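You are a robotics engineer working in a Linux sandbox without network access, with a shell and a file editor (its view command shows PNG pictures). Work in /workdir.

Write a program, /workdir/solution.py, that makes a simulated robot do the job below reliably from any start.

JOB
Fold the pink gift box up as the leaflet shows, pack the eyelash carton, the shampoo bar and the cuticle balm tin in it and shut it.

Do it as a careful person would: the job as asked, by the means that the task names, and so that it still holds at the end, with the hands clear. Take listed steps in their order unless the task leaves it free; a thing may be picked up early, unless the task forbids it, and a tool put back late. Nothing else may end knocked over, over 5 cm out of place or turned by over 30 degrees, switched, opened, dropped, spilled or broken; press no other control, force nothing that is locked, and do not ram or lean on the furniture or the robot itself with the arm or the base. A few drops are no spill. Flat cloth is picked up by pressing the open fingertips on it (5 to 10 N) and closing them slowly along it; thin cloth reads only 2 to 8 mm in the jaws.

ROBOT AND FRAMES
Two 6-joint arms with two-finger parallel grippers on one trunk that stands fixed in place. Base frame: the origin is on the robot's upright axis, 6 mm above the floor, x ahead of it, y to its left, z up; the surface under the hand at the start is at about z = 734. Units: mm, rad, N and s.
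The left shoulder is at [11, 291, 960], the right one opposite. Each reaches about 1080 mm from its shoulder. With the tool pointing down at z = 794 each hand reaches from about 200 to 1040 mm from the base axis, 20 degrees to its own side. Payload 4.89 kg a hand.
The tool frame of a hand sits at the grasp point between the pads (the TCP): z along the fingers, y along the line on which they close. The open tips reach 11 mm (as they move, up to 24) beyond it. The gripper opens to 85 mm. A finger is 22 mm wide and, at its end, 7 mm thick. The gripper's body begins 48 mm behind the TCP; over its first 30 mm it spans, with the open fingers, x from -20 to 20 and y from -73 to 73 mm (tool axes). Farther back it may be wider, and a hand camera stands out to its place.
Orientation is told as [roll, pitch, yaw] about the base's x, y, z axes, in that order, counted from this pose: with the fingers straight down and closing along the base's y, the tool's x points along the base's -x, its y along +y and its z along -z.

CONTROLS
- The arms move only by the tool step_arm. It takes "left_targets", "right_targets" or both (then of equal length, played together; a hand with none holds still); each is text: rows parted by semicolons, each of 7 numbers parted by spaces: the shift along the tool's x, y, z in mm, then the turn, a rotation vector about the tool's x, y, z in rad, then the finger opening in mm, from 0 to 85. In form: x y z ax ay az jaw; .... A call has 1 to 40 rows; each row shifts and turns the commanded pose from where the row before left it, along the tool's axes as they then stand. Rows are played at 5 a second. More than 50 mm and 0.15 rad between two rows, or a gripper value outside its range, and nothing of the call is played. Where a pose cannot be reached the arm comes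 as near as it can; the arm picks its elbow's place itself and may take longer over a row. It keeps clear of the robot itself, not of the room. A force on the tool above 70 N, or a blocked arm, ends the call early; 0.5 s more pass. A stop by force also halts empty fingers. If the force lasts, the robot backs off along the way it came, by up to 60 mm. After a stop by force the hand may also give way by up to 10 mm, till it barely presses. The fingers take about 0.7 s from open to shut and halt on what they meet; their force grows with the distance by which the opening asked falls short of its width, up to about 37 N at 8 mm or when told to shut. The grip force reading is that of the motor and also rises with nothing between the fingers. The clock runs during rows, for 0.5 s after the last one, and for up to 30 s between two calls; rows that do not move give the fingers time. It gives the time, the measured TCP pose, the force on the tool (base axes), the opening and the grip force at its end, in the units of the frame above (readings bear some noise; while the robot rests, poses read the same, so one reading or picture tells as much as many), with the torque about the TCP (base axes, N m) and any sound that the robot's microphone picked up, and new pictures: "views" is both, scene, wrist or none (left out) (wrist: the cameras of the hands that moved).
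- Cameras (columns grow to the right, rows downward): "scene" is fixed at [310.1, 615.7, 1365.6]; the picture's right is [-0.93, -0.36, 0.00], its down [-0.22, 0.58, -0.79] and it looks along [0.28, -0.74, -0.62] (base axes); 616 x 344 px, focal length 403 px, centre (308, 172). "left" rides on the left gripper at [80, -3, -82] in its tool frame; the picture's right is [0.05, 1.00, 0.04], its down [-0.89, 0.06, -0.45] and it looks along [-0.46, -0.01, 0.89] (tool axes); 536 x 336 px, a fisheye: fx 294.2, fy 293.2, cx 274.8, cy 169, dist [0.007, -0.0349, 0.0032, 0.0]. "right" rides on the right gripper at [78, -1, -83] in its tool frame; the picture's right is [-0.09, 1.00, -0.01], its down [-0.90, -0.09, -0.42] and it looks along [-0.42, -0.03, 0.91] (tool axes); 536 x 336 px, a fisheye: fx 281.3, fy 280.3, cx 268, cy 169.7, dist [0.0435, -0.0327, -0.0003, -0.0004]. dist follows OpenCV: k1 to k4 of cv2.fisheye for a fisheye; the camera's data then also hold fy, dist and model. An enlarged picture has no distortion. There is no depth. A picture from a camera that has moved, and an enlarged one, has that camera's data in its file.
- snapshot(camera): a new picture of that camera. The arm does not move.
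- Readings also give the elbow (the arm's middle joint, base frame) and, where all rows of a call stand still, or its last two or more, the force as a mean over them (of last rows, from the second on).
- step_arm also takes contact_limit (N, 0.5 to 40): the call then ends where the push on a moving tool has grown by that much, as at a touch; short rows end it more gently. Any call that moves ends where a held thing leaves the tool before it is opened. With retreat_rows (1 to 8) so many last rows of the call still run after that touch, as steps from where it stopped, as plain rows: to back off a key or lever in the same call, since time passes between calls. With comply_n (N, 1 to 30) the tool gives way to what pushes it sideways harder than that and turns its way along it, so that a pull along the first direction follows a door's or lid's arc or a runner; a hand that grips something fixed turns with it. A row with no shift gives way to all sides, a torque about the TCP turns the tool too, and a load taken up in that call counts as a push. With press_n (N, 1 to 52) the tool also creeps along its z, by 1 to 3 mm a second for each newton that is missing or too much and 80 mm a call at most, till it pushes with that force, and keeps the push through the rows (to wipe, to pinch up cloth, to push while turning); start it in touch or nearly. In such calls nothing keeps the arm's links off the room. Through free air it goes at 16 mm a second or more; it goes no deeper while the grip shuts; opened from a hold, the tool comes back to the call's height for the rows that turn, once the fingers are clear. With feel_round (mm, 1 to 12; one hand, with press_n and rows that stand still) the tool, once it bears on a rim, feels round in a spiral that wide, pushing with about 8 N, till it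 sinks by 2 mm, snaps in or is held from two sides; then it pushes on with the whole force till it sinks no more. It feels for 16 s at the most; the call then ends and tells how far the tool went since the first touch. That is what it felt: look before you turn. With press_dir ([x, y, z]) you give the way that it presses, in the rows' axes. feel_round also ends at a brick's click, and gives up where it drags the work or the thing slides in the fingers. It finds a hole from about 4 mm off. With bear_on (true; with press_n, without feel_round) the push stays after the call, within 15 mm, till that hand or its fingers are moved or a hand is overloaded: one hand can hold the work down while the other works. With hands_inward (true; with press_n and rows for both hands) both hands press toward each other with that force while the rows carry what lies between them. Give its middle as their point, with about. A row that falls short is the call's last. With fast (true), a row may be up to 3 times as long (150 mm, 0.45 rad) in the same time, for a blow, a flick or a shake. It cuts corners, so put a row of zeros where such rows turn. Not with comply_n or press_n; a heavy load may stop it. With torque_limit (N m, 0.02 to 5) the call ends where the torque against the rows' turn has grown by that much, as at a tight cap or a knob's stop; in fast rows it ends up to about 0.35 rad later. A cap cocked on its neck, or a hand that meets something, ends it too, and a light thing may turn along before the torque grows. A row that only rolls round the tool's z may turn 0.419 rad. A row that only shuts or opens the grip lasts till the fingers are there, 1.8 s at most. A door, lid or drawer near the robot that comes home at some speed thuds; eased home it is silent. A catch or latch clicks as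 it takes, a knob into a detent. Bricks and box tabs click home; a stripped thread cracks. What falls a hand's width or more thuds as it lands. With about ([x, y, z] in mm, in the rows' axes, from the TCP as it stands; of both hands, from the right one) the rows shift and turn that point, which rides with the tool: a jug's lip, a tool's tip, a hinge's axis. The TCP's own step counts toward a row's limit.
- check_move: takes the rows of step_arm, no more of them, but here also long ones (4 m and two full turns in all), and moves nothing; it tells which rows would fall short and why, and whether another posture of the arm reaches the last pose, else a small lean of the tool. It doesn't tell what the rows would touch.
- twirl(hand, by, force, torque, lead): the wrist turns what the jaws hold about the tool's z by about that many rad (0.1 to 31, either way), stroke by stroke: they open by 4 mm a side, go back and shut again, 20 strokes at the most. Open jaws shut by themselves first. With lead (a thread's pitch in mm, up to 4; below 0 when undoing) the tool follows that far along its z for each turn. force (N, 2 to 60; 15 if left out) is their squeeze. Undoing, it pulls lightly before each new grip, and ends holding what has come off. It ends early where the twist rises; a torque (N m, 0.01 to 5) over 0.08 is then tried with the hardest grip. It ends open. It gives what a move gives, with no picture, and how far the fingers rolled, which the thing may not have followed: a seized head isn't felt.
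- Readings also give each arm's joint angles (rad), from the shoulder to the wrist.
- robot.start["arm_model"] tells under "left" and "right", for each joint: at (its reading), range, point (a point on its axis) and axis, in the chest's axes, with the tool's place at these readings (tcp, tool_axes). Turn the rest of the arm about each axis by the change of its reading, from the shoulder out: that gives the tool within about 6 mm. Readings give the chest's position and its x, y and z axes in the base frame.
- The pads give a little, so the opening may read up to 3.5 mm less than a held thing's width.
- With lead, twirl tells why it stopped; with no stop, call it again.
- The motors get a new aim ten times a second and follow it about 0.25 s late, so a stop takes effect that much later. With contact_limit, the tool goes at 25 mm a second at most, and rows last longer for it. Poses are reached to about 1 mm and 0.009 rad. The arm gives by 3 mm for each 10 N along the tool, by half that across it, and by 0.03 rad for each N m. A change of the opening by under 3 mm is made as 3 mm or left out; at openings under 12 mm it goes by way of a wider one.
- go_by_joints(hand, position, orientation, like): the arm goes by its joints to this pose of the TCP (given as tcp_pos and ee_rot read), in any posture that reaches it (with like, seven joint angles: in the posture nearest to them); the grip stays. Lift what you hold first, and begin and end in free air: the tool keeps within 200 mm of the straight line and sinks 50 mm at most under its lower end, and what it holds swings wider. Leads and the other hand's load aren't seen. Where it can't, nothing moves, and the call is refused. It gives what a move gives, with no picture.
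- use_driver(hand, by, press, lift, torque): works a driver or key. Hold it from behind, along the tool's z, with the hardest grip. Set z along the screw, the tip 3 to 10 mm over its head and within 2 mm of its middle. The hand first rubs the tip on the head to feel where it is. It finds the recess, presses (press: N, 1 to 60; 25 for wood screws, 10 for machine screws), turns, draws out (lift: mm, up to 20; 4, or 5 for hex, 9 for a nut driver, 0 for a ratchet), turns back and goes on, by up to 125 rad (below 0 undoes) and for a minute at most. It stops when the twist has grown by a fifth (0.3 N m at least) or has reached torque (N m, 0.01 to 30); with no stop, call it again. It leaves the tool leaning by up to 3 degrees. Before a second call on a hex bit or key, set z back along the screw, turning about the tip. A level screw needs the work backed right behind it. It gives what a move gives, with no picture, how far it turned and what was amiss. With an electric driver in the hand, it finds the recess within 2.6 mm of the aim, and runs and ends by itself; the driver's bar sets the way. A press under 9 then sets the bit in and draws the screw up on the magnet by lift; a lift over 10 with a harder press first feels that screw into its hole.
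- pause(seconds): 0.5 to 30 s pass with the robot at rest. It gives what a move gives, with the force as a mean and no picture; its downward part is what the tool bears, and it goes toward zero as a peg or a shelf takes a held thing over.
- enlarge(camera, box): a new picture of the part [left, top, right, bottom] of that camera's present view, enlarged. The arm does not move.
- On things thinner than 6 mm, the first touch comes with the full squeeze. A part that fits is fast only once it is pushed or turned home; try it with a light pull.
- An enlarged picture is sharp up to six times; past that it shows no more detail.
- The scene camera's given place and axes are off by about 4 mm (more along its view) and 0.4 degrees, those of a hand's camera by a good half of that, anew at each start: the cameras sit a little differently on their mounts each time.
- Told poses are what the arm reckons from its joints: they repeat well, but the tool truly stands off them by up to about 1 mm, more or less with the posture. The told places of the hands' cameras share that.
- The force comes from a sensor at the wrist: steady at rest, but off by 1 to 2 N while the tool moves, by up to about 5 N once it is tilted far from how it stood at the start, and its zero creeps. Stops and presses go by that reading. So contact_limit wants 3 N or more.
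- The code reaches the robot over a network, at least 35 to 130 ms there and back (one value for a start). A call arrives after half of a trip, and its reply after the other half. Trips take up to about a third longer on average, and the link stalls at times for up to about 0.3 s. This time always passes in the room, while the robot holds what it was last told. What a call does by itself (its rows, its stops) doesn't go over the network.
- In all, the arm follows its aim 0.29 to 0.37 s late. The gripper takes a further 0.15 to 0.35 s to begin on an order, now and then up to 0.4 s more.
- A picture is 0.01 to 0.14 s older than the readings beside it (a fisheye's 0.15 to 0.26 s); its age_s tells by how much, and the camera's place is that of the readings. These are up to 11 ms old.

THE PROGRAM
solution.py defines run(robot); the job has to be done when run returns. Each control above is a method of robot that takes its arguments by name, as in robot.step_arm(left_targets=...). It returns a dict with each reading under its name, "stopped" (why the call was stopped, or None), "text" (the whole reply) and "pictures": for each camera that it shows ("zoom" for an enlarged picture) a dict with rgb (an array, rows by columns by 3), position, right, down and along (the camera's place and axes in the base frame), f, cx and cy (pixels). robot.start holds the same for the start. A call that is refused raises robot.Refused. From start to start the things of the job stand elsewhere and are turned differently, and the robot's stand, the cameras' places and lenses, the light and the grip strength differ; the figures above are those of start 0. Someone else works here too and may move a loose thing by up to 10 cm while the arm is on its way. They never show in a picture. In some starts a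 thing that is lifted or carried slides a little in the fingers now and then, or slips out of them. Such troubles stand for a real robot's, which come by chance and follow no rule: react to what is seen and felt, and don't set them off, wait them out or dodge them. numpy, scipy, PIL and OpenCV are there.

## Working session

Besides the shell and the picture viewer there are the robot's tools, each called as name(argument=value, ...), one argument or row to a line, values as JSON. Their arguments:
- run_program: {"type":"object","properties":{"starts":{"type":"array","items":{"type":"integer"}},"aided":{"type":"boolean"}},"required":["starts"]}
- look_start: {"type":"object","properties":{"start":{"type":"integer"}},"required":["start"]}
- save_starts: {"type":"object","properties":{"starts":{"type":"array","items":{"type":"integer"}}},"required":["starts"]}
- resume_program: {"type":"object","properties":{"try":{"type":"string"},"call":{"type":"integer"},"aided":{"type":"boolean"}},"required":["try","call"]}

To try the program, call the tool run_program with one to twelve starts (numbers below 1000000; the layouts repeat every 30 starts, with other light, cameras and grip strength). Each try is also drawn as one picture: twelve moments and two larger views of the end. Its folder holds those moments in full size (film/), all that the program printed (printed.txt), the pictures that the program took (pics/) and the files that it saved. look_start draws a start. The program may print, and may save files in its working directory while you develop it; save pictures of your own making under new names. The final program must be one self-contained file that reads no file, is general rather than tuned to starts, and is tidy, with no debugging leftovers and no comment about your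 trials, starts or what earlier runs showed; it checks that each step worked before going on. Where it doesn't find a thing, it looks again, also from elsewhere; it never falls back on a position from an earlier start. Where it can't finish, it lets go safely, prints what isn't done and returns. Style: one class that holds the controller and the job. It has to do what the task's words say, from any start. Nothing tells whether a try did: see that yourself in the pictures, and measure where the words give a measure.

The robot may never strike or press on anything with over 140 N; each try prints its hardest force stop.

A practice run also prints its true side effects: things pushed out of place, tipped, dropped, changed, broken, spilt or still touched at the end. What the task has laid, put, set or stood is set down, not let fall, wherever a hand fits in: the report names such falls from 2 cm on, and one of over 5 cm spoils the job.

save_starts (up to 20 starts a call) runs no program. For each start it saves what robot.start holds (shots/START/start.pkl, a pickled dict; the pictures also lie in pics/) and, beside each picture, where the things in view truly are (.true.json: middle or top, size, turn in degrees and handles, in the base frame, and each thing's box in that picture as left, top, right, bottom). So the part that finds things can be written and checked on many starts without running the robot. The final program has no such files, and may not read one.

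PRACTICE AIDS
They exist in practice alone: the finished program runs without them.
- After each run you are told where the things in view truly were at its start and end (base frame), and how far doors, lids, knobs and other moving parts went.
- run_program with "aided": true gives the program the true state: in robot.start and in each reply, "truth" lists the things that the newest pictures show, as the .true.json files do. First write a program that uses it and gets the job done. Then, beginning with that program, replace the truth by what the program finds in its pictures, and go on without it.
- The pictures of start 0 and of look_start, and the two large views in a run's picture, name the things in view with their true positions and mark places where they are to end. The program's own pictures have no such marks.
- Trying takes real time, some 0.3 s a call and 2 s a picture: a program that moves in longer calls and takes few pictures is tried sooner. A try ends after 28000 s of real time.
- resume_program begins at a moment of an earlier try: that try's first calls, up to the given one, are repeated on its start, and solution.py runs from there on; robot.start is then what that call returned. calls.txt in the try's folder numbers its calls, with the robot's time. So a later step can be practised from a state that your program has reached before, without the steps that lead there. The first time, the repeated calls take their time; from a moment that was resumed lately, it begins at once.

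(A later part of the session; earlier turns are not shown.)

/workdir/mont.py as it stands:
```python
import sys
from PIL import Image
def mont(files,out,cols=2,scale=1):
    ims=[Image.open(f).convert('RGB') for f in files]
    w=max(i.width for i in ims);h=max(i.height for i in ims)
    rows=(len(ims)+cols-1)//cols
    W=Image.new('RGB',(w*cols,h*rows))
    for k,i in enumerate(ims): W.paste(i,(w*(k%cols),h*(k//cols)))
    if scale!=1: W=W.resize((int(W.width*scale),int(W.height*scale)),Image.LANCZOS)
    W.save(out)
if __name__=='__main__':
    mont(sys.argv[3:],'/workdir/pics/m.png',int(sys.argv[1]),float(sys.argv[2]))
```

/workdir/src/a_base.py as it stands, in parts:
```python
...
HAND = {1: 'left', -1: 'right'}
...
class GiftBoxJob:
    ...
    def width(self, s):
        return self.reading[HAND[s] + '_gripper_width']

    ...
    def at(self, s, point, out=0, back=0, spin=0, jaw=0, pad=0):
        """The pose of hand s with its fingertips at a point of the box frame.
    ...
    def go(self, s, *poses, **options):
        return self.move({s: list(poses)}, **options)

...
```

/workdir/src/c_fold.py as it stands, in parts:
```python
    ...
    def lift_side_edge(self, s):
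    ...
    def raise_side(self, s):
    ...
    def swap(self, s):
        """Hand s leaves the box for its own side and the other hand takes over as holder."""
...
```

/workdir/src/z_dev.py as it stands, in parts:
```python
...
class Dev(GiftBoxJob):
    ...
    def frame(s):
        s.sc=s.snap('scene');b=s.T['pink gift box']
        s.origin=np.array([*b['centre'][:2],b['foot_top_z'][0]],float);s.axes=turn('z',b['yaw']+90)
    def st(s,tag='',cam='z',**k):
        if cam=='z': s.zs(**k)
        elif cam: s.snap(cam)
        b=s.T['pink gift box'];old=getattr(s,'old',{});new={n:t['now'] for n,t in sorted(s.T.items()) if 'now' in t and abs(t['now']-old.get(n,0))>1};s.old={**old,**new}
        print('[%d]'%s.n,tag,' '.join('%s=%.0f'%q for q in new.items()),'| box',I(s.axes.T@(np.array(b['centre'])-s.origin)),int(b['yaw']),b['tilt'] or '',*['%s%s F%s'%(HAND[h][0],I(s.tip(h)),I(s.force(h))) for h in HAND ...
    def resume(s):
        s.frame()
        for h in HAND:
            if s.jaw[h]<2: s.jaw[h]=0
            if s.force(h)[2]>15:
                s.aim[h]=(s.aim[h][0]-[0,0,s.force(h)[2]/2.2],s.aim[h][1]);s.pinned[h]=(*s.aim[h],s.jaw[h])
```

```bash
cd /workdir && ls && cat mk.sh last.sh
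```

```text
__pycache__
e1.py
e2.py
e3.py
e4.py
geo.py
last.sh
lib.py
mk.sh
mont.py
pics
rect.py
runs
shots
solution.py
src
start0
t.py
t_full.py
tr.py
#!/bin/bash
cd /workdir; cat src/[a-y]_*.py src/z_dev.py "$@" > solution.py; python3 -m py_compile solution.py
#!/bin/bash
# last.sh cols scale n [run] : montage of the last n pictures of the newest run
cd /workdir; r=${4:-$(ls -d runs/* | tail -1)}; python3 mont.py $1 $2 $(ls $r/pics/*.png | tail -$3)
```

```bash
cd /workdir && cat src/a_base.py src/c_fold.py src/z_dev.py t_full.py
```

```text
"""Folds the pink gift box, packs the three goods in it and shuts it.

The box frame has its origin on the table under the middle of the box floor, X toward
the lid, Y to the left and Z up. A hand, or a side of the box, is +1 (left) or -1 (right).
Lengths are in mm and angles in degrees.
"""
import re

import cv2
import numpy as np
from scipy.spatial.transform import Rotation

HAND = {1: 'left', -1: 'right'}
DOWN = np.diag([-1.0, 1.0, -1.0])
HOLD = ((3, 25), 28, 7, -90)


def sin(angle):
    return np.sin(np.radians(angle))


def cos(angle):
    return np.cos(np.radians(angle))


def turn(axis, angle):
    return Rotation.from_euler(axis, angle, degrees=True).as_matrix()


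def tip_length(jaw):
    """How far the fingertips reach beyond the TCP at this opening."""
    return 24 + 57.15 * (np.sqrt(1 - (sin(-5.9) + jaw / 114.3) ** 2) - cos(5.9))


class GiftBoxJob:
    def __init__(self, robot):
        self.robot = robot
        self.reading = dict(robot.start)
        self.aim = {s: self.pose(s) for s in HAND}
        self.jaw = {s: float(np.clip(self.width(s), 0, 85)) for s in HAND}
        self.zero = {s: np.zeros(3) for s in HAND}
        self.pinned = {}
        self.origin = np.zeros(3)
        self.axes = np.eye(3)

    # ---- readings and motion ----

    def note(self, reply):
        self.reading.update(reply)
        return reply

    def pose(self, s):
        rot = Rotation.from_euler('xyz', self.reading[HAND[s] + '_ee_rot']).as_matrix()
        return np.array(self.reading[HAND[s] + '_tcp_pos'], float), rot @ DOWN

    def width(self, s):
        return self.reading[HAND[s] + '_gripper_width']

    def force(self, s):
        """The force on a hand, in box axes."""
        return self.axes.T @ np.array(self.reading[HAND[s] + '_contact_force'], float)

    def tip(self, s, pad=0):
        """Where the fingertips are in the box frame, Y counted toward the hand's side."""
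        place, rot = self.pose(s)
        point = place + rot @ [0, s * pad * self.jaw[s] / 2, tip_length(self.jaw[s])]
        return self.axes.T @ (point - self.origin) * [1, s, 1]

    def at(self, s, point, out=0, back=0, spin=0, jaw=0, pad=0):
        """The pose of hand s with its fingertips at a point of the box frame.

        Y and the angles are mirrored for the right hand. The wrist leans `out` to the hand's
        own side and `back` to the front of the box; `pad` (+1, -1) picks one pad's edge.
        """
        rot = self.axes @ turn('x', -s * out) @ turn('y', -back) @ turn('z', s * spin) @ DOWN
        place = self.origin + self.axes @ (np.array(point, float) * [1, s, 1])
        return place - rot @ [0, s * pad * jaw / 2, tip_length(jaw)], rot, jaw

    def wait(self, seconds):
        return self.note(self.robot.pause(seconds=seconds))

    def move(self, ways, step=40, spin=0.14, **options):
        """Plays {hand: [(place, rot, jaw), ...]}; tells whether it ran to its end."""
        self.pinned = {s: pose for s, pose in self.pinned.items() if s not in ways}
        rows = {s: [] for s in ways}
        now = {s: self.aim[s] for s in ways}
        for i in range(max(map(len, ways.values()))):
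            goal = {s: way[min(i, len(way) - 1)] for s, way in ways.items()}
            shift = {s: goal[s][0] - now[s][0] for s in ways}
            twist = {s: Rotation.from_matrix(now[s][1].T @ goal[s][1]).as_rotvec() for s in ways}
            count = int(np.ceil(max(max(1, np.linalg.norm(shift[s]) / step, np.linalg.norm(twist[s]) / spin)
                                    for s in ways)))
            for s in ways:
                for k in range(1, count + 1):
                    rot = now[s][1] @ Rotation.from_rotvec(twist[s] * k / count).as_matrix()
                    rows[s].append((now[s][0] + shift[s] * k / count, rot, goal[s][2]))
                now[s] = goal[s][:2]
        done, total = 0, len(rows[next(iter(ways))])
        while done < total:
            reply = self.play({s: rows[s][done:done + 40] for s in ways}, **options)
            if not reply['stopped']:
                done += 40
                continue
            pins = {s: [pose] for s, pose in self.pinned.items() if s not in ways}
            if pins:
                self.play(pins)
            if 'left the tool' not in reply['stopped']:
                return False
            row = re.search(r'row (\d+)', reply['stopped'])
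            done += max(1, int(row.group(1)) - 2) if row else 40
            if done < total:
                return self.move({s: rows[s][done:] for s in ways}, step, spin, **options)
        return True

    def play(self, rows, **options):
        """One call of step_arm through poses that lie a row apart."""
        targets = {}
        for s, poses in rows.items():
            lines = []
            for place, rot, jaw in poses:
                was, was_rot = self.aim[s]
                numbers = [*was_rot.T @ (place - was), *Rotation.from_matrix(was_rot.T @ rot).as_rotvec(), jaw]
                lines.append(' '.join('%.5f' % v for v in numbers))
                self.aim[s], self.jaw[s] = (place, rot), jaw
            targets[HAND[s] + '_targets'] = ';'.join(lines)
        reply = self.note(self.robot.step_arm(**targets, **options))
        if reply['stopped']:
            self.aim = {s: self.pose(s) for s in HAND}
        elif 'short by' in reply['text']:
            self.aim.update({s: self.pose(s) for s in rows})
        return reply

    def go(self, s, *poses, **options):
        return self.move({s: list(poses)}, **options)

    def shifted(self, s, shift, jaw=None):
        """The aim of a hand, shifted in the box frame (Y toward the hand's side)."""
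        place, rot = self.aim[s]
        return place + self.axes @ (np.array(shift, float) * [1, s, 1]), rot, self.jaw[s] if jaw is None else jaw

    # ---- folding ----

    def hold(self, s, point, out, back, spin, depth=14):
        """Pins the box floor to the table with the shut fingers of hand s."""
        x, y = point
        rest = 2.8 + np.abs(self.at(s, (0, 0, 0), out, back, spin)[1][2, :2]) @ [11, 4.7]
        self.go(s, self.at(s, (x, y, rest + 12), out, back, spin))
        pressed = self.at(s, (x, y, rest - depth), out, back, spin)
        self.go(s, pressed, step=5)
        self.pinned[s] = pressed

    def feel_table(self, s, pose_at, pad):
        """The height at which the fingertip meets the table under pose_at(z)."""
        self.go(s, pose_at(10))
        self.zero[s] = self.force(s)
        self.go(s, pose_at(-8), step=2, contact_limit=4)
        return self.tip(s, pad)[2] - 2

    def bear_on_edge(self, s, pose_at, outward, past, push):
        """Sets a pad against a flap's edge; gives how far past it pose_at(past) has to aim."""
        self.go(s, pose_at(-4), pose_at(past), step=3)
        for _ in range(3):
            missing = push - (self.force(s) - self.zero[s]) @ outward;print('   past %.1f miss %.1f'%(past,missing),end='')
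            if missing < 1:
                break
            past += min(missing / 1.5, 3)
            self.go(s, pose_at(past))
        return past

    def fold_back_wall(self, s):
        def edge(past, z, a=0):
            radius = 93.3 - past
            return self.at(s, (113 + radius * cos(a), 97 - 0.15 * past, z + radius * sin(a)), 0, 0.8 * a - 5, -73, 50, 1)

        def fork(a, away=0):
            radius = np.interp(a, [0, 30, 60], [142, 135, 130]) + away
            return self.at(s, (54 + radius * cos(a), 100, max(6, radius * sin(a))), 8, -20, -80, 85, 1)

        def push(a):
            return self.at(s, (59 + 50 * cos(a), 35, 5 + 50 * sin(a)), 30, -10, -90)

        self.move({s: [edge(-10, 120)], -s: [self.at(-s, (-20, 20, 120), 35, 20)]})
        table = self.feel_table(s, lambda z: edge(-10, z), 1)
        self.hold(-s, (-35, 60), 30, 35, -15)
        past = self.bear_on_edge(s, lambda past: edge(past, table), [1, 0, 0], 7, 10.5)
        self.go(s, *(edge(past, table, a) for a in [*range(1, 10), *range(10, 51, 2)]));self.st('50')
        self.go(s, edge(-12, table, 50), fork(25, 35), fork(0, 20), step=20);self.st('rel')
        self.go(s, *map(fork, range(0, 126, 5)), step=12);self.st('125')
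        self.go(s, fork(110, 5), fork(100, 45), self.at(s, (60, 200, 180), 8, -20, -80, 85, 1), step=20);self.st('rel')
        self.go(s, self.at(s, (165, 170, 100), 30, -10, -90), self.at(s, (165, 35, 50), 30, -10, -90))
        self.go(s, *map(push, range(80, 141, 10)), push(152), step=12)
        self.wait(6);self.st('145')
        self.go(s, *map(push, range(130, 79, -10)), self.at(s, (140, 35, 60), 30, -10, -90), step=15)
        self.go(s, self.at(s, (140, 190, 110), 30, 0, -90))
        self.go(-s, self.shifted(-s, (0, 0, 40)));self.st('rel')

    def fold_front_wall(self, s):
        def edge(past, z, a=0):
            return self.at(s, (-54 - 58.4 * cos(a) - 1.4 * sin(a) + past, 25, z + 58.4 * sin(a)), 0, 5, -90, 50, -1)

        def push(a):
            return self.at(s, (-65 - 48 * cos(a), 55, 2 + 48 * sin(a)), 25)

        self.move({s: [self.at(s, (-125, 190, 130), 0, 5, -90, 50), edge(-10, 60)],
                   -s: [self.at(-s, (25, 0, 30), 38, 5)]})
        table = self.feel_table(s, lambda z: edge(-10, z), -1)
        self.hold(-s, (25, 0), 38, 5, 0, 17)
        past = self.bear_on_edge(s, lambda past: edge(past, table), [-1, 0, 0], 10, 14)
        self.go(s, *(edge(past, table, a) for a in [*range(1, 20), *range(20, 50, 2)]));self.st('48')
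        self.go(s, edge(-12, 45), edge(-12, 80), self.at(s, (-135, 55, 80), 25), self.at(s, (-135, 55, 7), 25), step=15)
        self.go(s, *map(push, range(10, 141, 10)), push(154), step=10)
        self.wait(6);self.st('145')
        self.go(s, *map(push, range(120, 49, -10)), self.at(s, (-110, 55, 40), 25));self.st('rel')

    def lift_side_edge(self, s):
        def edge(past, z, a=0):
            return self.at(s, (0, 159.2 + (57.8 - past) * cos(a), z + (57.8 - past) * sin(a)), 5, 0, 0, 50, 1)

        self.go(s, edge(-10, 60))
        table = self.feel_table(s, lambda z: edge(-10, z), 1)
        self.hold(-s, *HOLD)
        past = self.bear_on_edge(s, lambda past: edge(past, table), [0, s, 0], 7, 11)
        self.go(s, *(edge(past, table, a) for a in [*range(1, 10), *range(10, 52, 2)]));self.st('60')
        self.go(s, edge(-15, 55), step=15);self.st('rel')

    def fold_ear(self, s, end):
        """Folds the back (end +1) or front (-1) ear on side s in, far enough for it to stay."""
        def pose(x, y, z=14, back=0):
            return self.at(s, (end * x, y, z), 45, back)

        back = 15 * (end > 0)
        self.go(s, pose(105, 160, 25), pose(100, 120))
        self.go(s, pose(80, 124), pose(66, 126), pose(48, 122), pose(33, 111), pose(25, 96, back=back / 2), step=8)
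        self.go(s, pose(24, 58, back=back), step=8)
        self.wait(6)
        self.go(s, pose(24, 110), pose(24, 160, 25), step=15);self.st('rel')

    def nudge_walls(self, s):
        """Pushes the back and front walls upright: only then does a side wall close over their ears."""
        for end in (1, -1):
            def pose(x, y):
                return self.at(s, (end * x, y, 35), 45)

            self.go(s, pose(100, 160), pose(100, 75))
            self.go(s, pose(65.5, 75), pose(80, 75), step=5)
            self.go(s, pose(100, 75), pose(100, 160))
        self.st('nudged')

    def raise_side(self, s):
        def fork(a, away=0):
            radius = np.interp(a, [0, 30, 60], [118, 111, 106]) + away
            return self.at(s, (0, 93.2 + radius * cos(a), max(4, radius * sin(a))), 20, min(0.4 * a, 18), 0, 50, 1)

        self.go(s, fork(20, 30), fork(0, 18), step=20)
        self.go(s, *map(fork, range(0, 106, 5)), step=10);self.st('105')
        self.go(s, *map(fork, range(100, 49, -10)), fork(50, 60), step=20);self.st('rel')

    def roll_side(self, s):
        def inner(y, z, out=0, jaw=70):
            return self.at(s, (0, y, z), out, 14, 0, jaw, -1)

        self.go(s, inner(215, 110, 30, 0), inner(200, 60, 30, 0))
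        self.go(s, inner(150, 85, 25, 0), inner(110, 98, 15, 0), inner(85, 98, 10, 20), inner(65, 90, 5, 37),
                inner(52, 77, 0, 37), step=8);self.st('over')
        self.go(s, inner(51, 68, 0, 37), inner(46, 52, 0, 37), step=3);self.st('press %.0f'%self.force(s)[2])
        self.wait(3);self.st('press')
        self.go(s, inner(48, 72, 0, 37), inner(48, 70), inner(48, 60), inner(50, 45), inner(58, 30), inner(68, 22, 0, 44), step=6);self.st('44')
        for jaw, z in ((25, 20), (8, 20), (0, 20), (0, 12)):
            self.go(s, inner(91 - jaw / 2, z, 0, jaw));self.st('j%d w%.1f f%.1f'%(jaw,self.width(s),self.reading[HAND[s]+'_finger_force']))
        self.go(s, inner(90 - 20, 15, 0, 40));self.st('open')
        self.go(s, inner(90 - 20, 90, 0, 40))

    def swap(self, s):
        """Hand s leaves the box for its own side and the other hand takes over as holder."""
        def over(h, x, y, z):
            return self.at(h, (x, y, z), *HOLD[1:])

        self.go(s, over(s, 3, 25, 30))
        self.move({s: [over(s, -15, 60, 110), over(s, -15, 200, 110), self.at(s, (0, 190, 70), 45)],
                   -s: [over(-s, -15, 130, 110), over(-s, -15, 60, 110), over(-s, 3, 25, 30)]})


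import pickle
np.set_printoptions(suppress=True,precision=1,linewidth=220)
I=lambda v:'('+','.join('%d'%round(x) for x in v)+')'
AB={'front wall':'fw','back wall':'bw','lid':'l','tuck flap':'tf'}
class Dev(GiftBoxJob):
    def __init__(s,robot):
        s.T={};s.n=0;s.fresh=set();super().__init__(robot);s.n=-1;s.note(robot.start)
    def note(s,r):
        s.n+=1
        if r.get('truth'): s.fresh=set()
        for t in r.get('truth') or []:
            n=t['name'].replace('pink gift box ','')
            if 'now' in t: n=''.join(w[0] for w in n.split())
            s.T[n]=t;s.fresh.add(n)
        if s.n and 'left_tcp_pos' in r:
            odd=[l[:150] for l in r['text'].split('\n') if (':' not in l[:28] or 'sound' in l) and 'allow a turn' not in l and 'picture' not in l and 'as much as was asked' not in l and l.strip()]
            if odd: print('  [%d]'%s.n,odd)
        return super().note(r)
    def snap(s,c): return s.note(s.robot.snapshot(camera=c))['pictures'][c]
    def zoom(s,c,box): return s.note(s.robot.enlarge(camera=c,box=[int(v) for v in box]))['pictures']['zoom']
    def zs(s,p=(0,0,40),half=70):
        c=s.sc;d=s.origin+s.axes@np.array(p,float)-c['position'];z=d@c['along'];u=c['cx']+c['f']*(d@c['right'])/z;v=c['cy']+c['f']*(d@c['down'])/z
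        h=half*.7
        return s.zoom('scene',[max(0,u-half),max(0,v-h),min(616,u+half),min(344,v+h)])
    def frame(s):
        s.sc=s.snap('scene');b=s.T['pink gift box']
        s.origin=np.array([*b['centre'][:2],b['foot_top_z'][0]],float);s.axes=turn('z',b['yaw']+90)
    def st(s,tag='',cam='z',**k):
        if cam=='z': s.zs(**k)
        elif cam: s.snap(cam)
        b=s.T['pink gift box'];old=getattr(s,'old',{});new={n:t['now'] for n,t in sorted(s.T.items()) if 'now' in t and abs(t['now']-old.get(n,0))>1};s.old={**old,**new}
        print('[%d]'%s.n,tag,' '.join('%s=%.0f'%q for q in new.items()),'| box',I(s.axes.T@(np.array(b['centre'])-s.origin)),int(b['yaw']),b['tilt'] or '',*['%s%s F%s'%(HAND[h][0],I(s.tip(h)),I(s.force(h))) for h in HAND if s.tip(h)[2]<190 and s.force(h)[2]<20 and tag!='rel'])
    def resume(s):
        s.frame()
        for h in HAND:
            if s.jaw[h]<2: s.jaw[h]=0
            if s.force(h)[2]>15:
                s.aim[h]=(s.aim[h][0]-[0,0,s.force(h)[2]/2.2],s.aim[h][1]);s.pinned[h]=(*s.aim[h],s.jaw[h])
def run(robot):
    d=Dev(robot);d.frame();s=1
    d.fold_back_wall(s);d.frame()
    d.fold_front_wall(s);d.frame()
    d.go(s,d.at(s,(-110,170,40),45))
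    d.fold_ear(s,1);d.fold_ear(s,-1)
    d.go(-s,d.shifted(-s,(0,0,25)),d.at(-s,(0,10,30),30,7));d.go(s,d.at(s,(-15,170,100),40))
    s=-s;d.swap(s);d.frame()
    d.hold(-s,*HOLD)
    d.fold_ear(s,1);d.fold_ear(s,-1);d.frame()
    if min(d.T[n]['now'] for n in('lfe','lbe','rfe','rbe'))<70: return
    d.nudge_walls(s)
    d.lift_side_edge(s);d.raise_side(s);d.frame();d.roll_side(s)
    if d.T['riw']['now']+d.T['rwt']['now']<170:return
    s=-s;d.swap(s);d.frame()
    d.lift_side_edge(s);d.raise_side(s);d.frame();d.roll_side(s)
```

```bash
cd /workdir && cat t.py && ls runs && tail -30 runs/030*/printed.txt && cat geo.py rect.py tr.py && ls runs/030*/ runs/030*/pics | head -60
```

```text
def run(robot):
    d=Dev(robot);d.resume();s=-1
    d.raise_side(s);d.frame();d.roll_side(s)
    if d.T['riw']['now']+d.T['rwt']['now']<170:return
    s=-s;d.swap(s);d.frame()
    d.lift_side_edge(s);d.raise_side(s);d.frame();d.roll_side(s)
002_start10
003_start10
004_start10
005_start10
006_start10
007_start10
008_start10
009_start10
010_start10
011_start10
012_start10
013_start10
014_start10
015_start10
016_start10
017_start40
018_start10
019_start10
020_start10
021_start10
022_start10
023_start10
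024_start10
025_start10
026_start10
027_start0
028_start10
029_start10
030_start10
[4] 105 bw=76 fw=85 l=8 lbe=85 lfe=88 llw=1 rfe=90 riw=29 rlw=10 row=90 rwt=12 | box (0,0,2) -83  r(0,43,110) F(0,-2,1)
[6] rel riw=15 rwt=1 | box (0,0,2) -83 
[10] over rbe=94 rfe=100 riw=36 rwt=41 | box (0,0,2) -83  r(0,71,77) F(0,-1,2)
[12] press 26 rbe=107 rfe=140 riw=26 row=94 rwt=66 | box (0,0,2) -83 
[14] press bw=78 rbe=110 rfe=145 riw=22 rwt=70 | box (0,0,2) -83 
[16] 44 rbe=89 rfe=90 riw=94 row=89 rwt=63 | box (0,0,2) -83  r(1,90,21) F(-1,3,0)
[18] j25 w26.5 f2.0 bw=79 riw=107 rwt=60 | box (0,0,2) -83  r(1,90,19) F(0,6,0)
[20] j8 w9.2 f26.7 riw=120 row=90 | box (1,-1,2) -83  r(1,91,18) F(-1,3,0)
[22] j0 w9.2 f25.8 bw=80 | box (1,-1,2) -83  r(1,91,18) F(-2,2,1)
[24] j0 w9.2 f26.9  | box (1,-1,2) -83  r(1,91,18) F(-7,0,15)
[26] open riw=105 row=89 rwt=56 | box (1,-1,2) -83  r(2,91,15) F(0,1,1)
import numpy as np,pickle,cv2
from scipy.spatial import ConvexHull
from lib import *
from functools import lru_cache
S=lambda a:np.sin(np.radians(a));C=lambda a:np.cos(np.radians(a))
def ori(s,out=0,back=0,spin=0): return rx(-s*out)@ry(-back)@rz(s*spin)@DOWN
def at(s,p,out=0,back=0,spin=0,jaw=0,tp=(0,0)):
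    R=ori(s,out,back,spin);return np.array([p[0],s*p[1],p[2]])-R@[tp[0],s*tp[1],tipz(jaw)],R,jaw
def prism(yz,x0,x1): return np.array([(x,y,z) for y,z in yz for x in(x0,x1)],float)
@lru_cache(None)
def pieces(j):
    t=tipz(j);h=j/2;ky=np.interp(j,[0,50,85],[62,69,70]);kz=np.interp(j,[0,50,85],[-64,-77,-88]);o={}
    for s in(1,-1):
        m=lambda L:[(s*a,b) for a,b in L]
        o['pad%+d'%s]=prism(m([(h,t),(h+6.5,t),(h+6.5,t-37.5),(h,t-37.5)]),-11,11)
        o['fing%+d'%s]=prism(m([(h+6,t-6.5),(h+13.5,t-6.5),(h+33,t-49),(h+30,t-56),(h+2,t-48)]),-7.5,7.5)
        o['foll%+d'%s]=prism(m([(h+2,t-40),(h+13,t-40),(h+13,t-52),(h+2,t-52)]),-14,14)
        o['knuck%+d'%s]=prism(m([(h+33,t-49),(ky,kz),(ky-6,kz-7),(40,-85),(h+22,t-53)]),-11,11)
        o['link%+d'%s]=prism(m([(h+2,t-55),(h+13,t-55),(19,-84),(7,-84)]),-19,19)
    o['palm']=prism([(-25,-50),(25,-50),(42,-80),(38,-100),(-38,-100),(-42,-80)],-15,15)
    cyl=lambda r,a,b:np.array([(r*C(q),r*S(q),z) for q in range(0,360,30) for z in(a,b)])
    o['body']=cyl(39,-100,-190);o['wrist']=cyl(46,-190,-300)
    o['xbox']=prism([(-16,-84),(16,-84),(16,-122),(-16,-122)],-55,-32)
    o['cam']=np.array([(x,y,z) for x,z in[(63,-94),(86,-83),(98,-105),(74,-116)] for y in(-16,16)],float)
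    o['stalk']=np.array([(x,y,z) for x,z in[(37,-128),(37,-117),(70,-102),(73,-112)] for y in(-6,6)],float)
    r={}
    for k,v in o.items():
        H=ConvexHull(v);pts=[v]
        for f in H.simplices:
            for a,b in((0,1),(1,2),(0,2)): pts.append(np.linspace(v[f[a]],v[f[b]],6))
        r[k]=(np.unique(H.equations.round(5),axis=0),np.unique(np.vstack(pts).round(0),axis=0))
    return r
def dist(pose,P,skip=()):
    p,R,j=pose;Q=(P-p)@R
    return min((float((Q@e[:,:3].T+e[:,3]).max(1).min()),k) for k,(e,_) in pieces(round(j)).items() if not k.startswith(tuple(skip)))
def pts(pose,skip=()):
    p,R,j=pose;return np.vstack([v for k,(_,v) in pieces(round(j)).items() if not k.startswith(tuple(skip))])@R.T+p
sym=lambda L:L+[(x,-y) for x,y in L[::-1]]
PAN={'floor':(None,None,None,sym([(-54,93.2),(54,93.2)])),
 'fw':('floor',(-54,0),(0,1),sym([(-112.4,90),(-54,90)])),'bw':('floor',(54,0),(0,-1),sym([(54,90),(113,90)])),
 'l':('bw',(113,0),(0,-1),sym([(113,82),(217.6,82)])),'tf':('l',(217.6,0),(0,-1),sym([(217.6,78),(252,78),(265,72),(271,58)]))}
for n,s in(('l',1),('r',-1)):
    m=lambda L:[(x,s*y) for x,y in L];ear=[(57,90),(57,136),(61,139.5),(95,139.5),(109,115),(110,90)]
    PAN[n+'be']=('bw',(0,s*90),(s,0),m(ear));PAN[n+'fe']=('fw',(0,s*90),(s,0),m([(-x,y) for x,y in ear]))
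    PAN[n+'ow']=('floor',(0,s*93.2),(s,0),m([(-55.5,93.2),(55.5,93.2),(55.5,152.3),(-55.5,152.3)]))
    PAN[n+'wt']=(n+'ow',(0,s*152.3),(s,0),m([(-51.5,159.2),(51.5,159.2),(51.5,152.3),(-51.5,152.3)]))
    PAN[n+'iw']=(n+'wt',(0,s*159.2),(s,0),m([(-51.5,159.2),(51.5,159.2),(48.5,217),(-48.5,217)]))
    PAN[n+'lw']=('l',(0,s*82),(s,0),m([(115,82),(118,93),(124,104),(134,115),(146,124),(161,133),(195,133),(211,82)]))
GR={}
for k,(_,_,_,poly) in PAN.items():
    a=np.array(poly,np.float32);g=[(x,y) for x in np.arange(a[:,0].min(),a[:,0].max(),4) for y in np.arange(a[:,1].min(),a[:,1].max(),4) if cv2.pointPolygonTest(a,(float(x),float(y)),False)>0]
    for u,v in zip(a,np.roll(a,1,0)): g+=list(np.linspace(u,v,int(np.linalg.norm(u-v)/2)+2))
    GR[k]=np.c_[np.array(g),np.full(len(g),1.4)]
def frames(ang):
    F={}
    for k,(par,pv,ax,_) in PAN.items():
        if par is None: F[k]=(np.eye(3),np.zeros(3));continue
        R0,t0=F[par];Q=Rot.from_rotvec(np.radians(ang.get(k,0))*np.r_[ax,0]).as_matrix();pv=np.r_[pv,1.4]
        F[k]=(R0@Q,R0@(pv-Q@pv)+t0)
    return F
def report(tag,poses,ang,lim=8,skip=('pad',)):
    F=frames(ang);out=[]
    for i,po in enumerate(poses):
        for k,(R,t) in F.items():
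            d,n=dist(po,GR[k]@R.T+t,skip);d-=1.4
            if d<lim and not(k=='floor' and n.startswith('fing') and d>-1.5): out.append('%d:%s/%s %.0f'%(i,k,n,d))
        z=pts(po,('pad','fing'))[:,2].min()
        if z<30: out.append('%d:low %.0f'%(i,z))
    if len(poses)==2:
        d,n=min(dist(poses[0],pts(poses[1])),dist(poses[1],pts(poses[0])))
        if d<45: out.append('hands/%s %.0f'%(n,d))
    print(tag,' '.join(out))
def arm(s,p,R):
    """analytic UR posture: returns (spare reach, wrist1 pos, wrist2 pos, elbow, j5)"""
    base=np.array([60,s*420,960.]);w=p-R[:,2]*242-base;r=np.hypot(*w[:2]);a=np.arctan2(w[1],w[0])+s*np.arcsin(127/r)
    u=np.array([np.cos(a),np.sin(a),0]);n=np.array([-u[1],u[0],0]);ax=np.cross(R[:,2],n);ax/=np.linalg.norm(ax)
    w1=w-100*ax+s*127*n;d=np.linalg.norm(w1);c=np.clip((425**2+d*d-392**2)/(850*d),-1,1);el=np.arctan2(w1[2],w1@u)+np.arccos(c)
    return 817-d,w1+base,w+base,base+425*(np.cos(el)*u+[0,0,np.sin(el)]),np.degrees(np.arcsin(R[:,2]@n))
from tr import truth
LAY=[truth(i) for i in range(20)]
def reach(tag,s,pose):
    o=[]
    for t in LAY:
        b=t['pink gift box'];B=rz(b['yaw']+90);c=np.array(b['centre'])-[0,0,1.4];r=arm(s,c+B@pose[0],B@pose[1]);o.append((r[0],r[1][2]-c[2]-60))
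    o=np.array(o);print(tag,s,'spare',o[:,0].round().astype(int),'w1 min %.0f'%o[:,1].min())
import numpy as np, cv2, json
from PIL import Image
def load(p):
    c=json.load(open(p+'.json'));c['rgb']=np.array(Image.open(p+'.png').convert('RGB'));return c
def project(c,P):
    d=P-np.array(c['position']);x=d@np.array(c['right']);y=d@np.array(c['down']);z=d@np.array(c['along'])
    if c.get('model')=='fisheye':
        r=np.hypot(x,y)+1e-9;th=np.arctan2(r,z);k=c['dist'];t2=th*th
        td=th*(1+t2*(k[0]+t2*(k[1]+t2*(k[2]+t2*k[3]))))
        return np.stack([c['cx']+c['f']*td*x/r,c['cy']+c['fy']*td*y/r],-1)
    return np.stack([c['cx']+c['f']*x/z,c['cy']+c.get('fy',c['f'])*y/z],-1)
def rectify(c,o,yaw,xr,yr,s):
    a=np.radians(yaw);ex=np.array([np.cos(a),np.sin(a),0]);ey=np.array([-np.sin(a),np.cos(a),0])
    X,Y=np.meshgrid(np.arange(xr[1],xr[0],-1/s),np.arange(yr[1],yr[0],-1/s),indexing='ij')
    P=np.array(o)+X[...,None]*ex+Y[...,None]*ey
    uv=project(c,P).astype(np.float32)-0.5
    return cv2.remap(c['rgb'],uv[...,0],uv[...,1],cv2.INTER_CUBIC)
import json,sys,glob
def truth(s):
    d={}
    for f in sorted(glob.glob(f'/workdir/shots/{s}/pics/*.true.json')):
        for t in json.load(open(f))['things']:
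            d[t['name']]=t
    return d
if __name__=='__main__':
    for s in sys.argv[1:]:
        for k,t in sorted(truth(s).items()):
            print({a:b for a,b in t.items() if a!='box'})
runs/030_start10/:
calls.txt
film
film.png
pics
printed.txt
solution.py

runs/030_start10/pics:
116_zoom.json
116_zoom.png
117_scene.json
117_scene.png
120_zoom.json
120_zoom.png
122_zoom.json
122_zoom.png
123_scene.json
123_scene.png
126_zoom.json
126_zoom.png
128_zoom.json
128_zoom.png
131_zoom.json
131_zoom.png
133_zoom.json
133_zoom.png
135_zoom.json
135_zoom.png
137_zoom.json
137_zoom.png
139_zoom.json
139_zoom.png
141_zoom.json
141_zoom.png
143_zoom.json
143_zoom.png
```

View /workdir/start0/pics/000_scene.png

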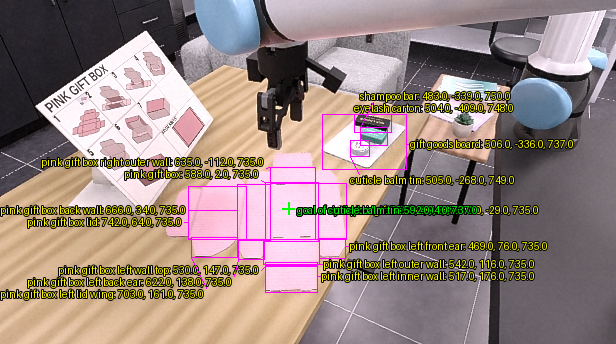

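```bash
cd /workdir && python3 mont.py 3 0.8 runs/030_start10/pics/{116,120,122,126,128,133,135,139,143}_zoom.png
```

```text
(no output)
```

View /workdir/pics/m.png

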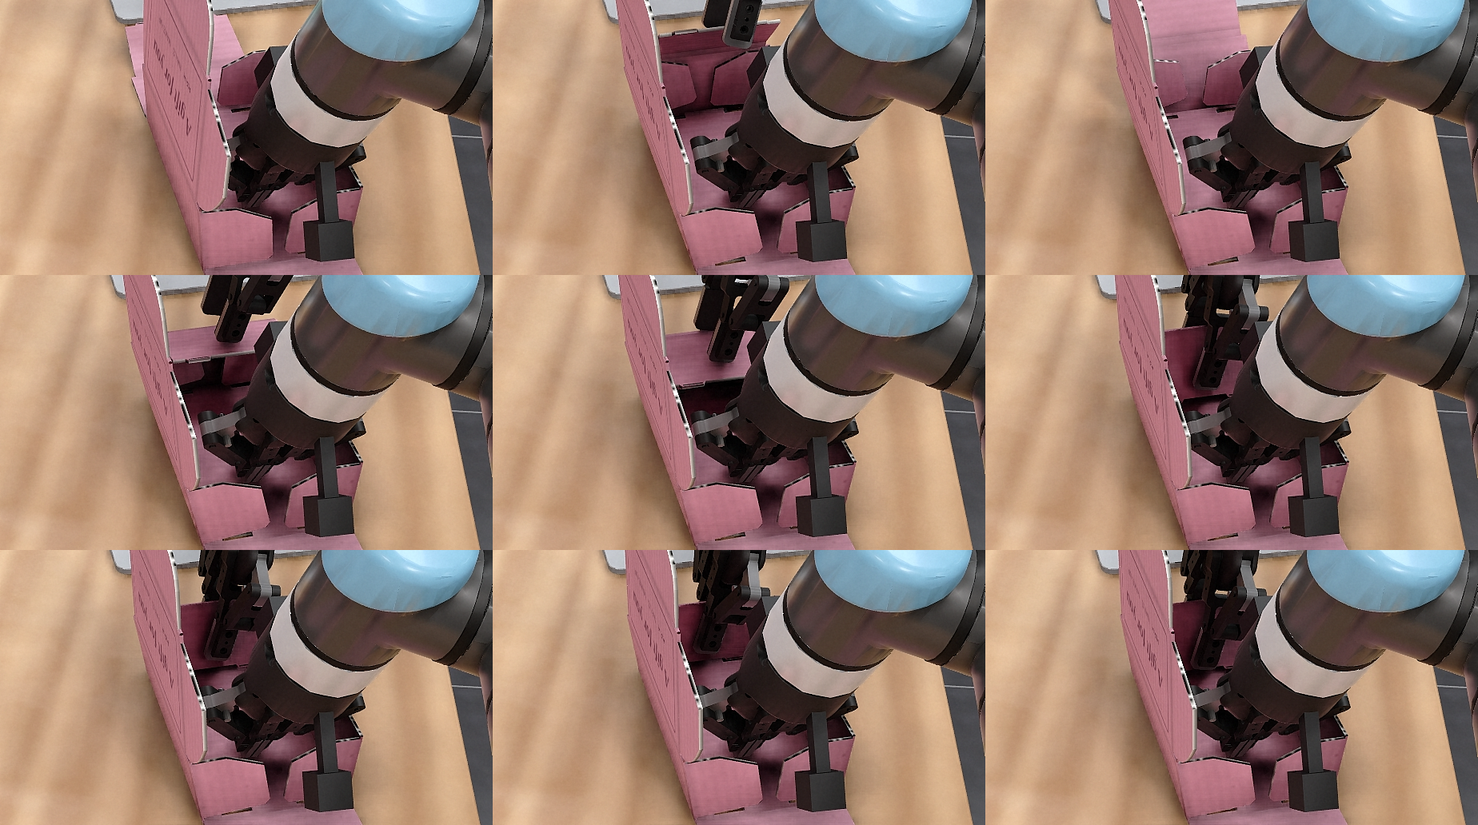

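```bash
cd /workdir && cat > t.py <<'E'
def run(robot):
    d=Dev(robot);d.resume();s=-1
    d.go(s,d.at(s,(-15,170,100),40))
    s=1;d.swap(s);d.frame();d.st('swapped')
    d.lift_side_edge(s);d.raise_side(s);d.frame()
    self=d
    def inner(y, z, out=0, jaw=70):
        return self.at(s, (0, y, z), out, 14, 0, jaw, -1)
    self.go(s, inner(215, 110, 30, 0), inner(200, 60, 30, 0))
    self.go(s, inner(150, 85, 25, 0), inner(110, 98, 15, 0), inner(85, 98, 10, 20), inner(65, 90, 5, 50),
                inner(52, 77, 0, 70), step=8);self.st('over')
    self.go(s, inner(48, 60), inner(50, 45), step=6);self.st('45')
    self.go(s, inner(58, 30), inner(68, 22, 0, 44), step=6);self.st('44')
    for jaw, z in ((25, 20), (14,20),(8, 20), (0, 20), (0, 12)):
        self.go(s, inner(90 - jaw / 2, z, 0, jaw));self.st('j%d w%.1f f%.1f'%(jaw,self.width(s),self.reading[HAND[s]+'_finger_force']))
    self.go(s, inner(90 - 20, 15, 0, 40));self.st('open')
    self.go(s, inner(90 - 20, 90, 0, 40));self.st('up')
E
./mk.sh t.py
```

```text
(no output)
```

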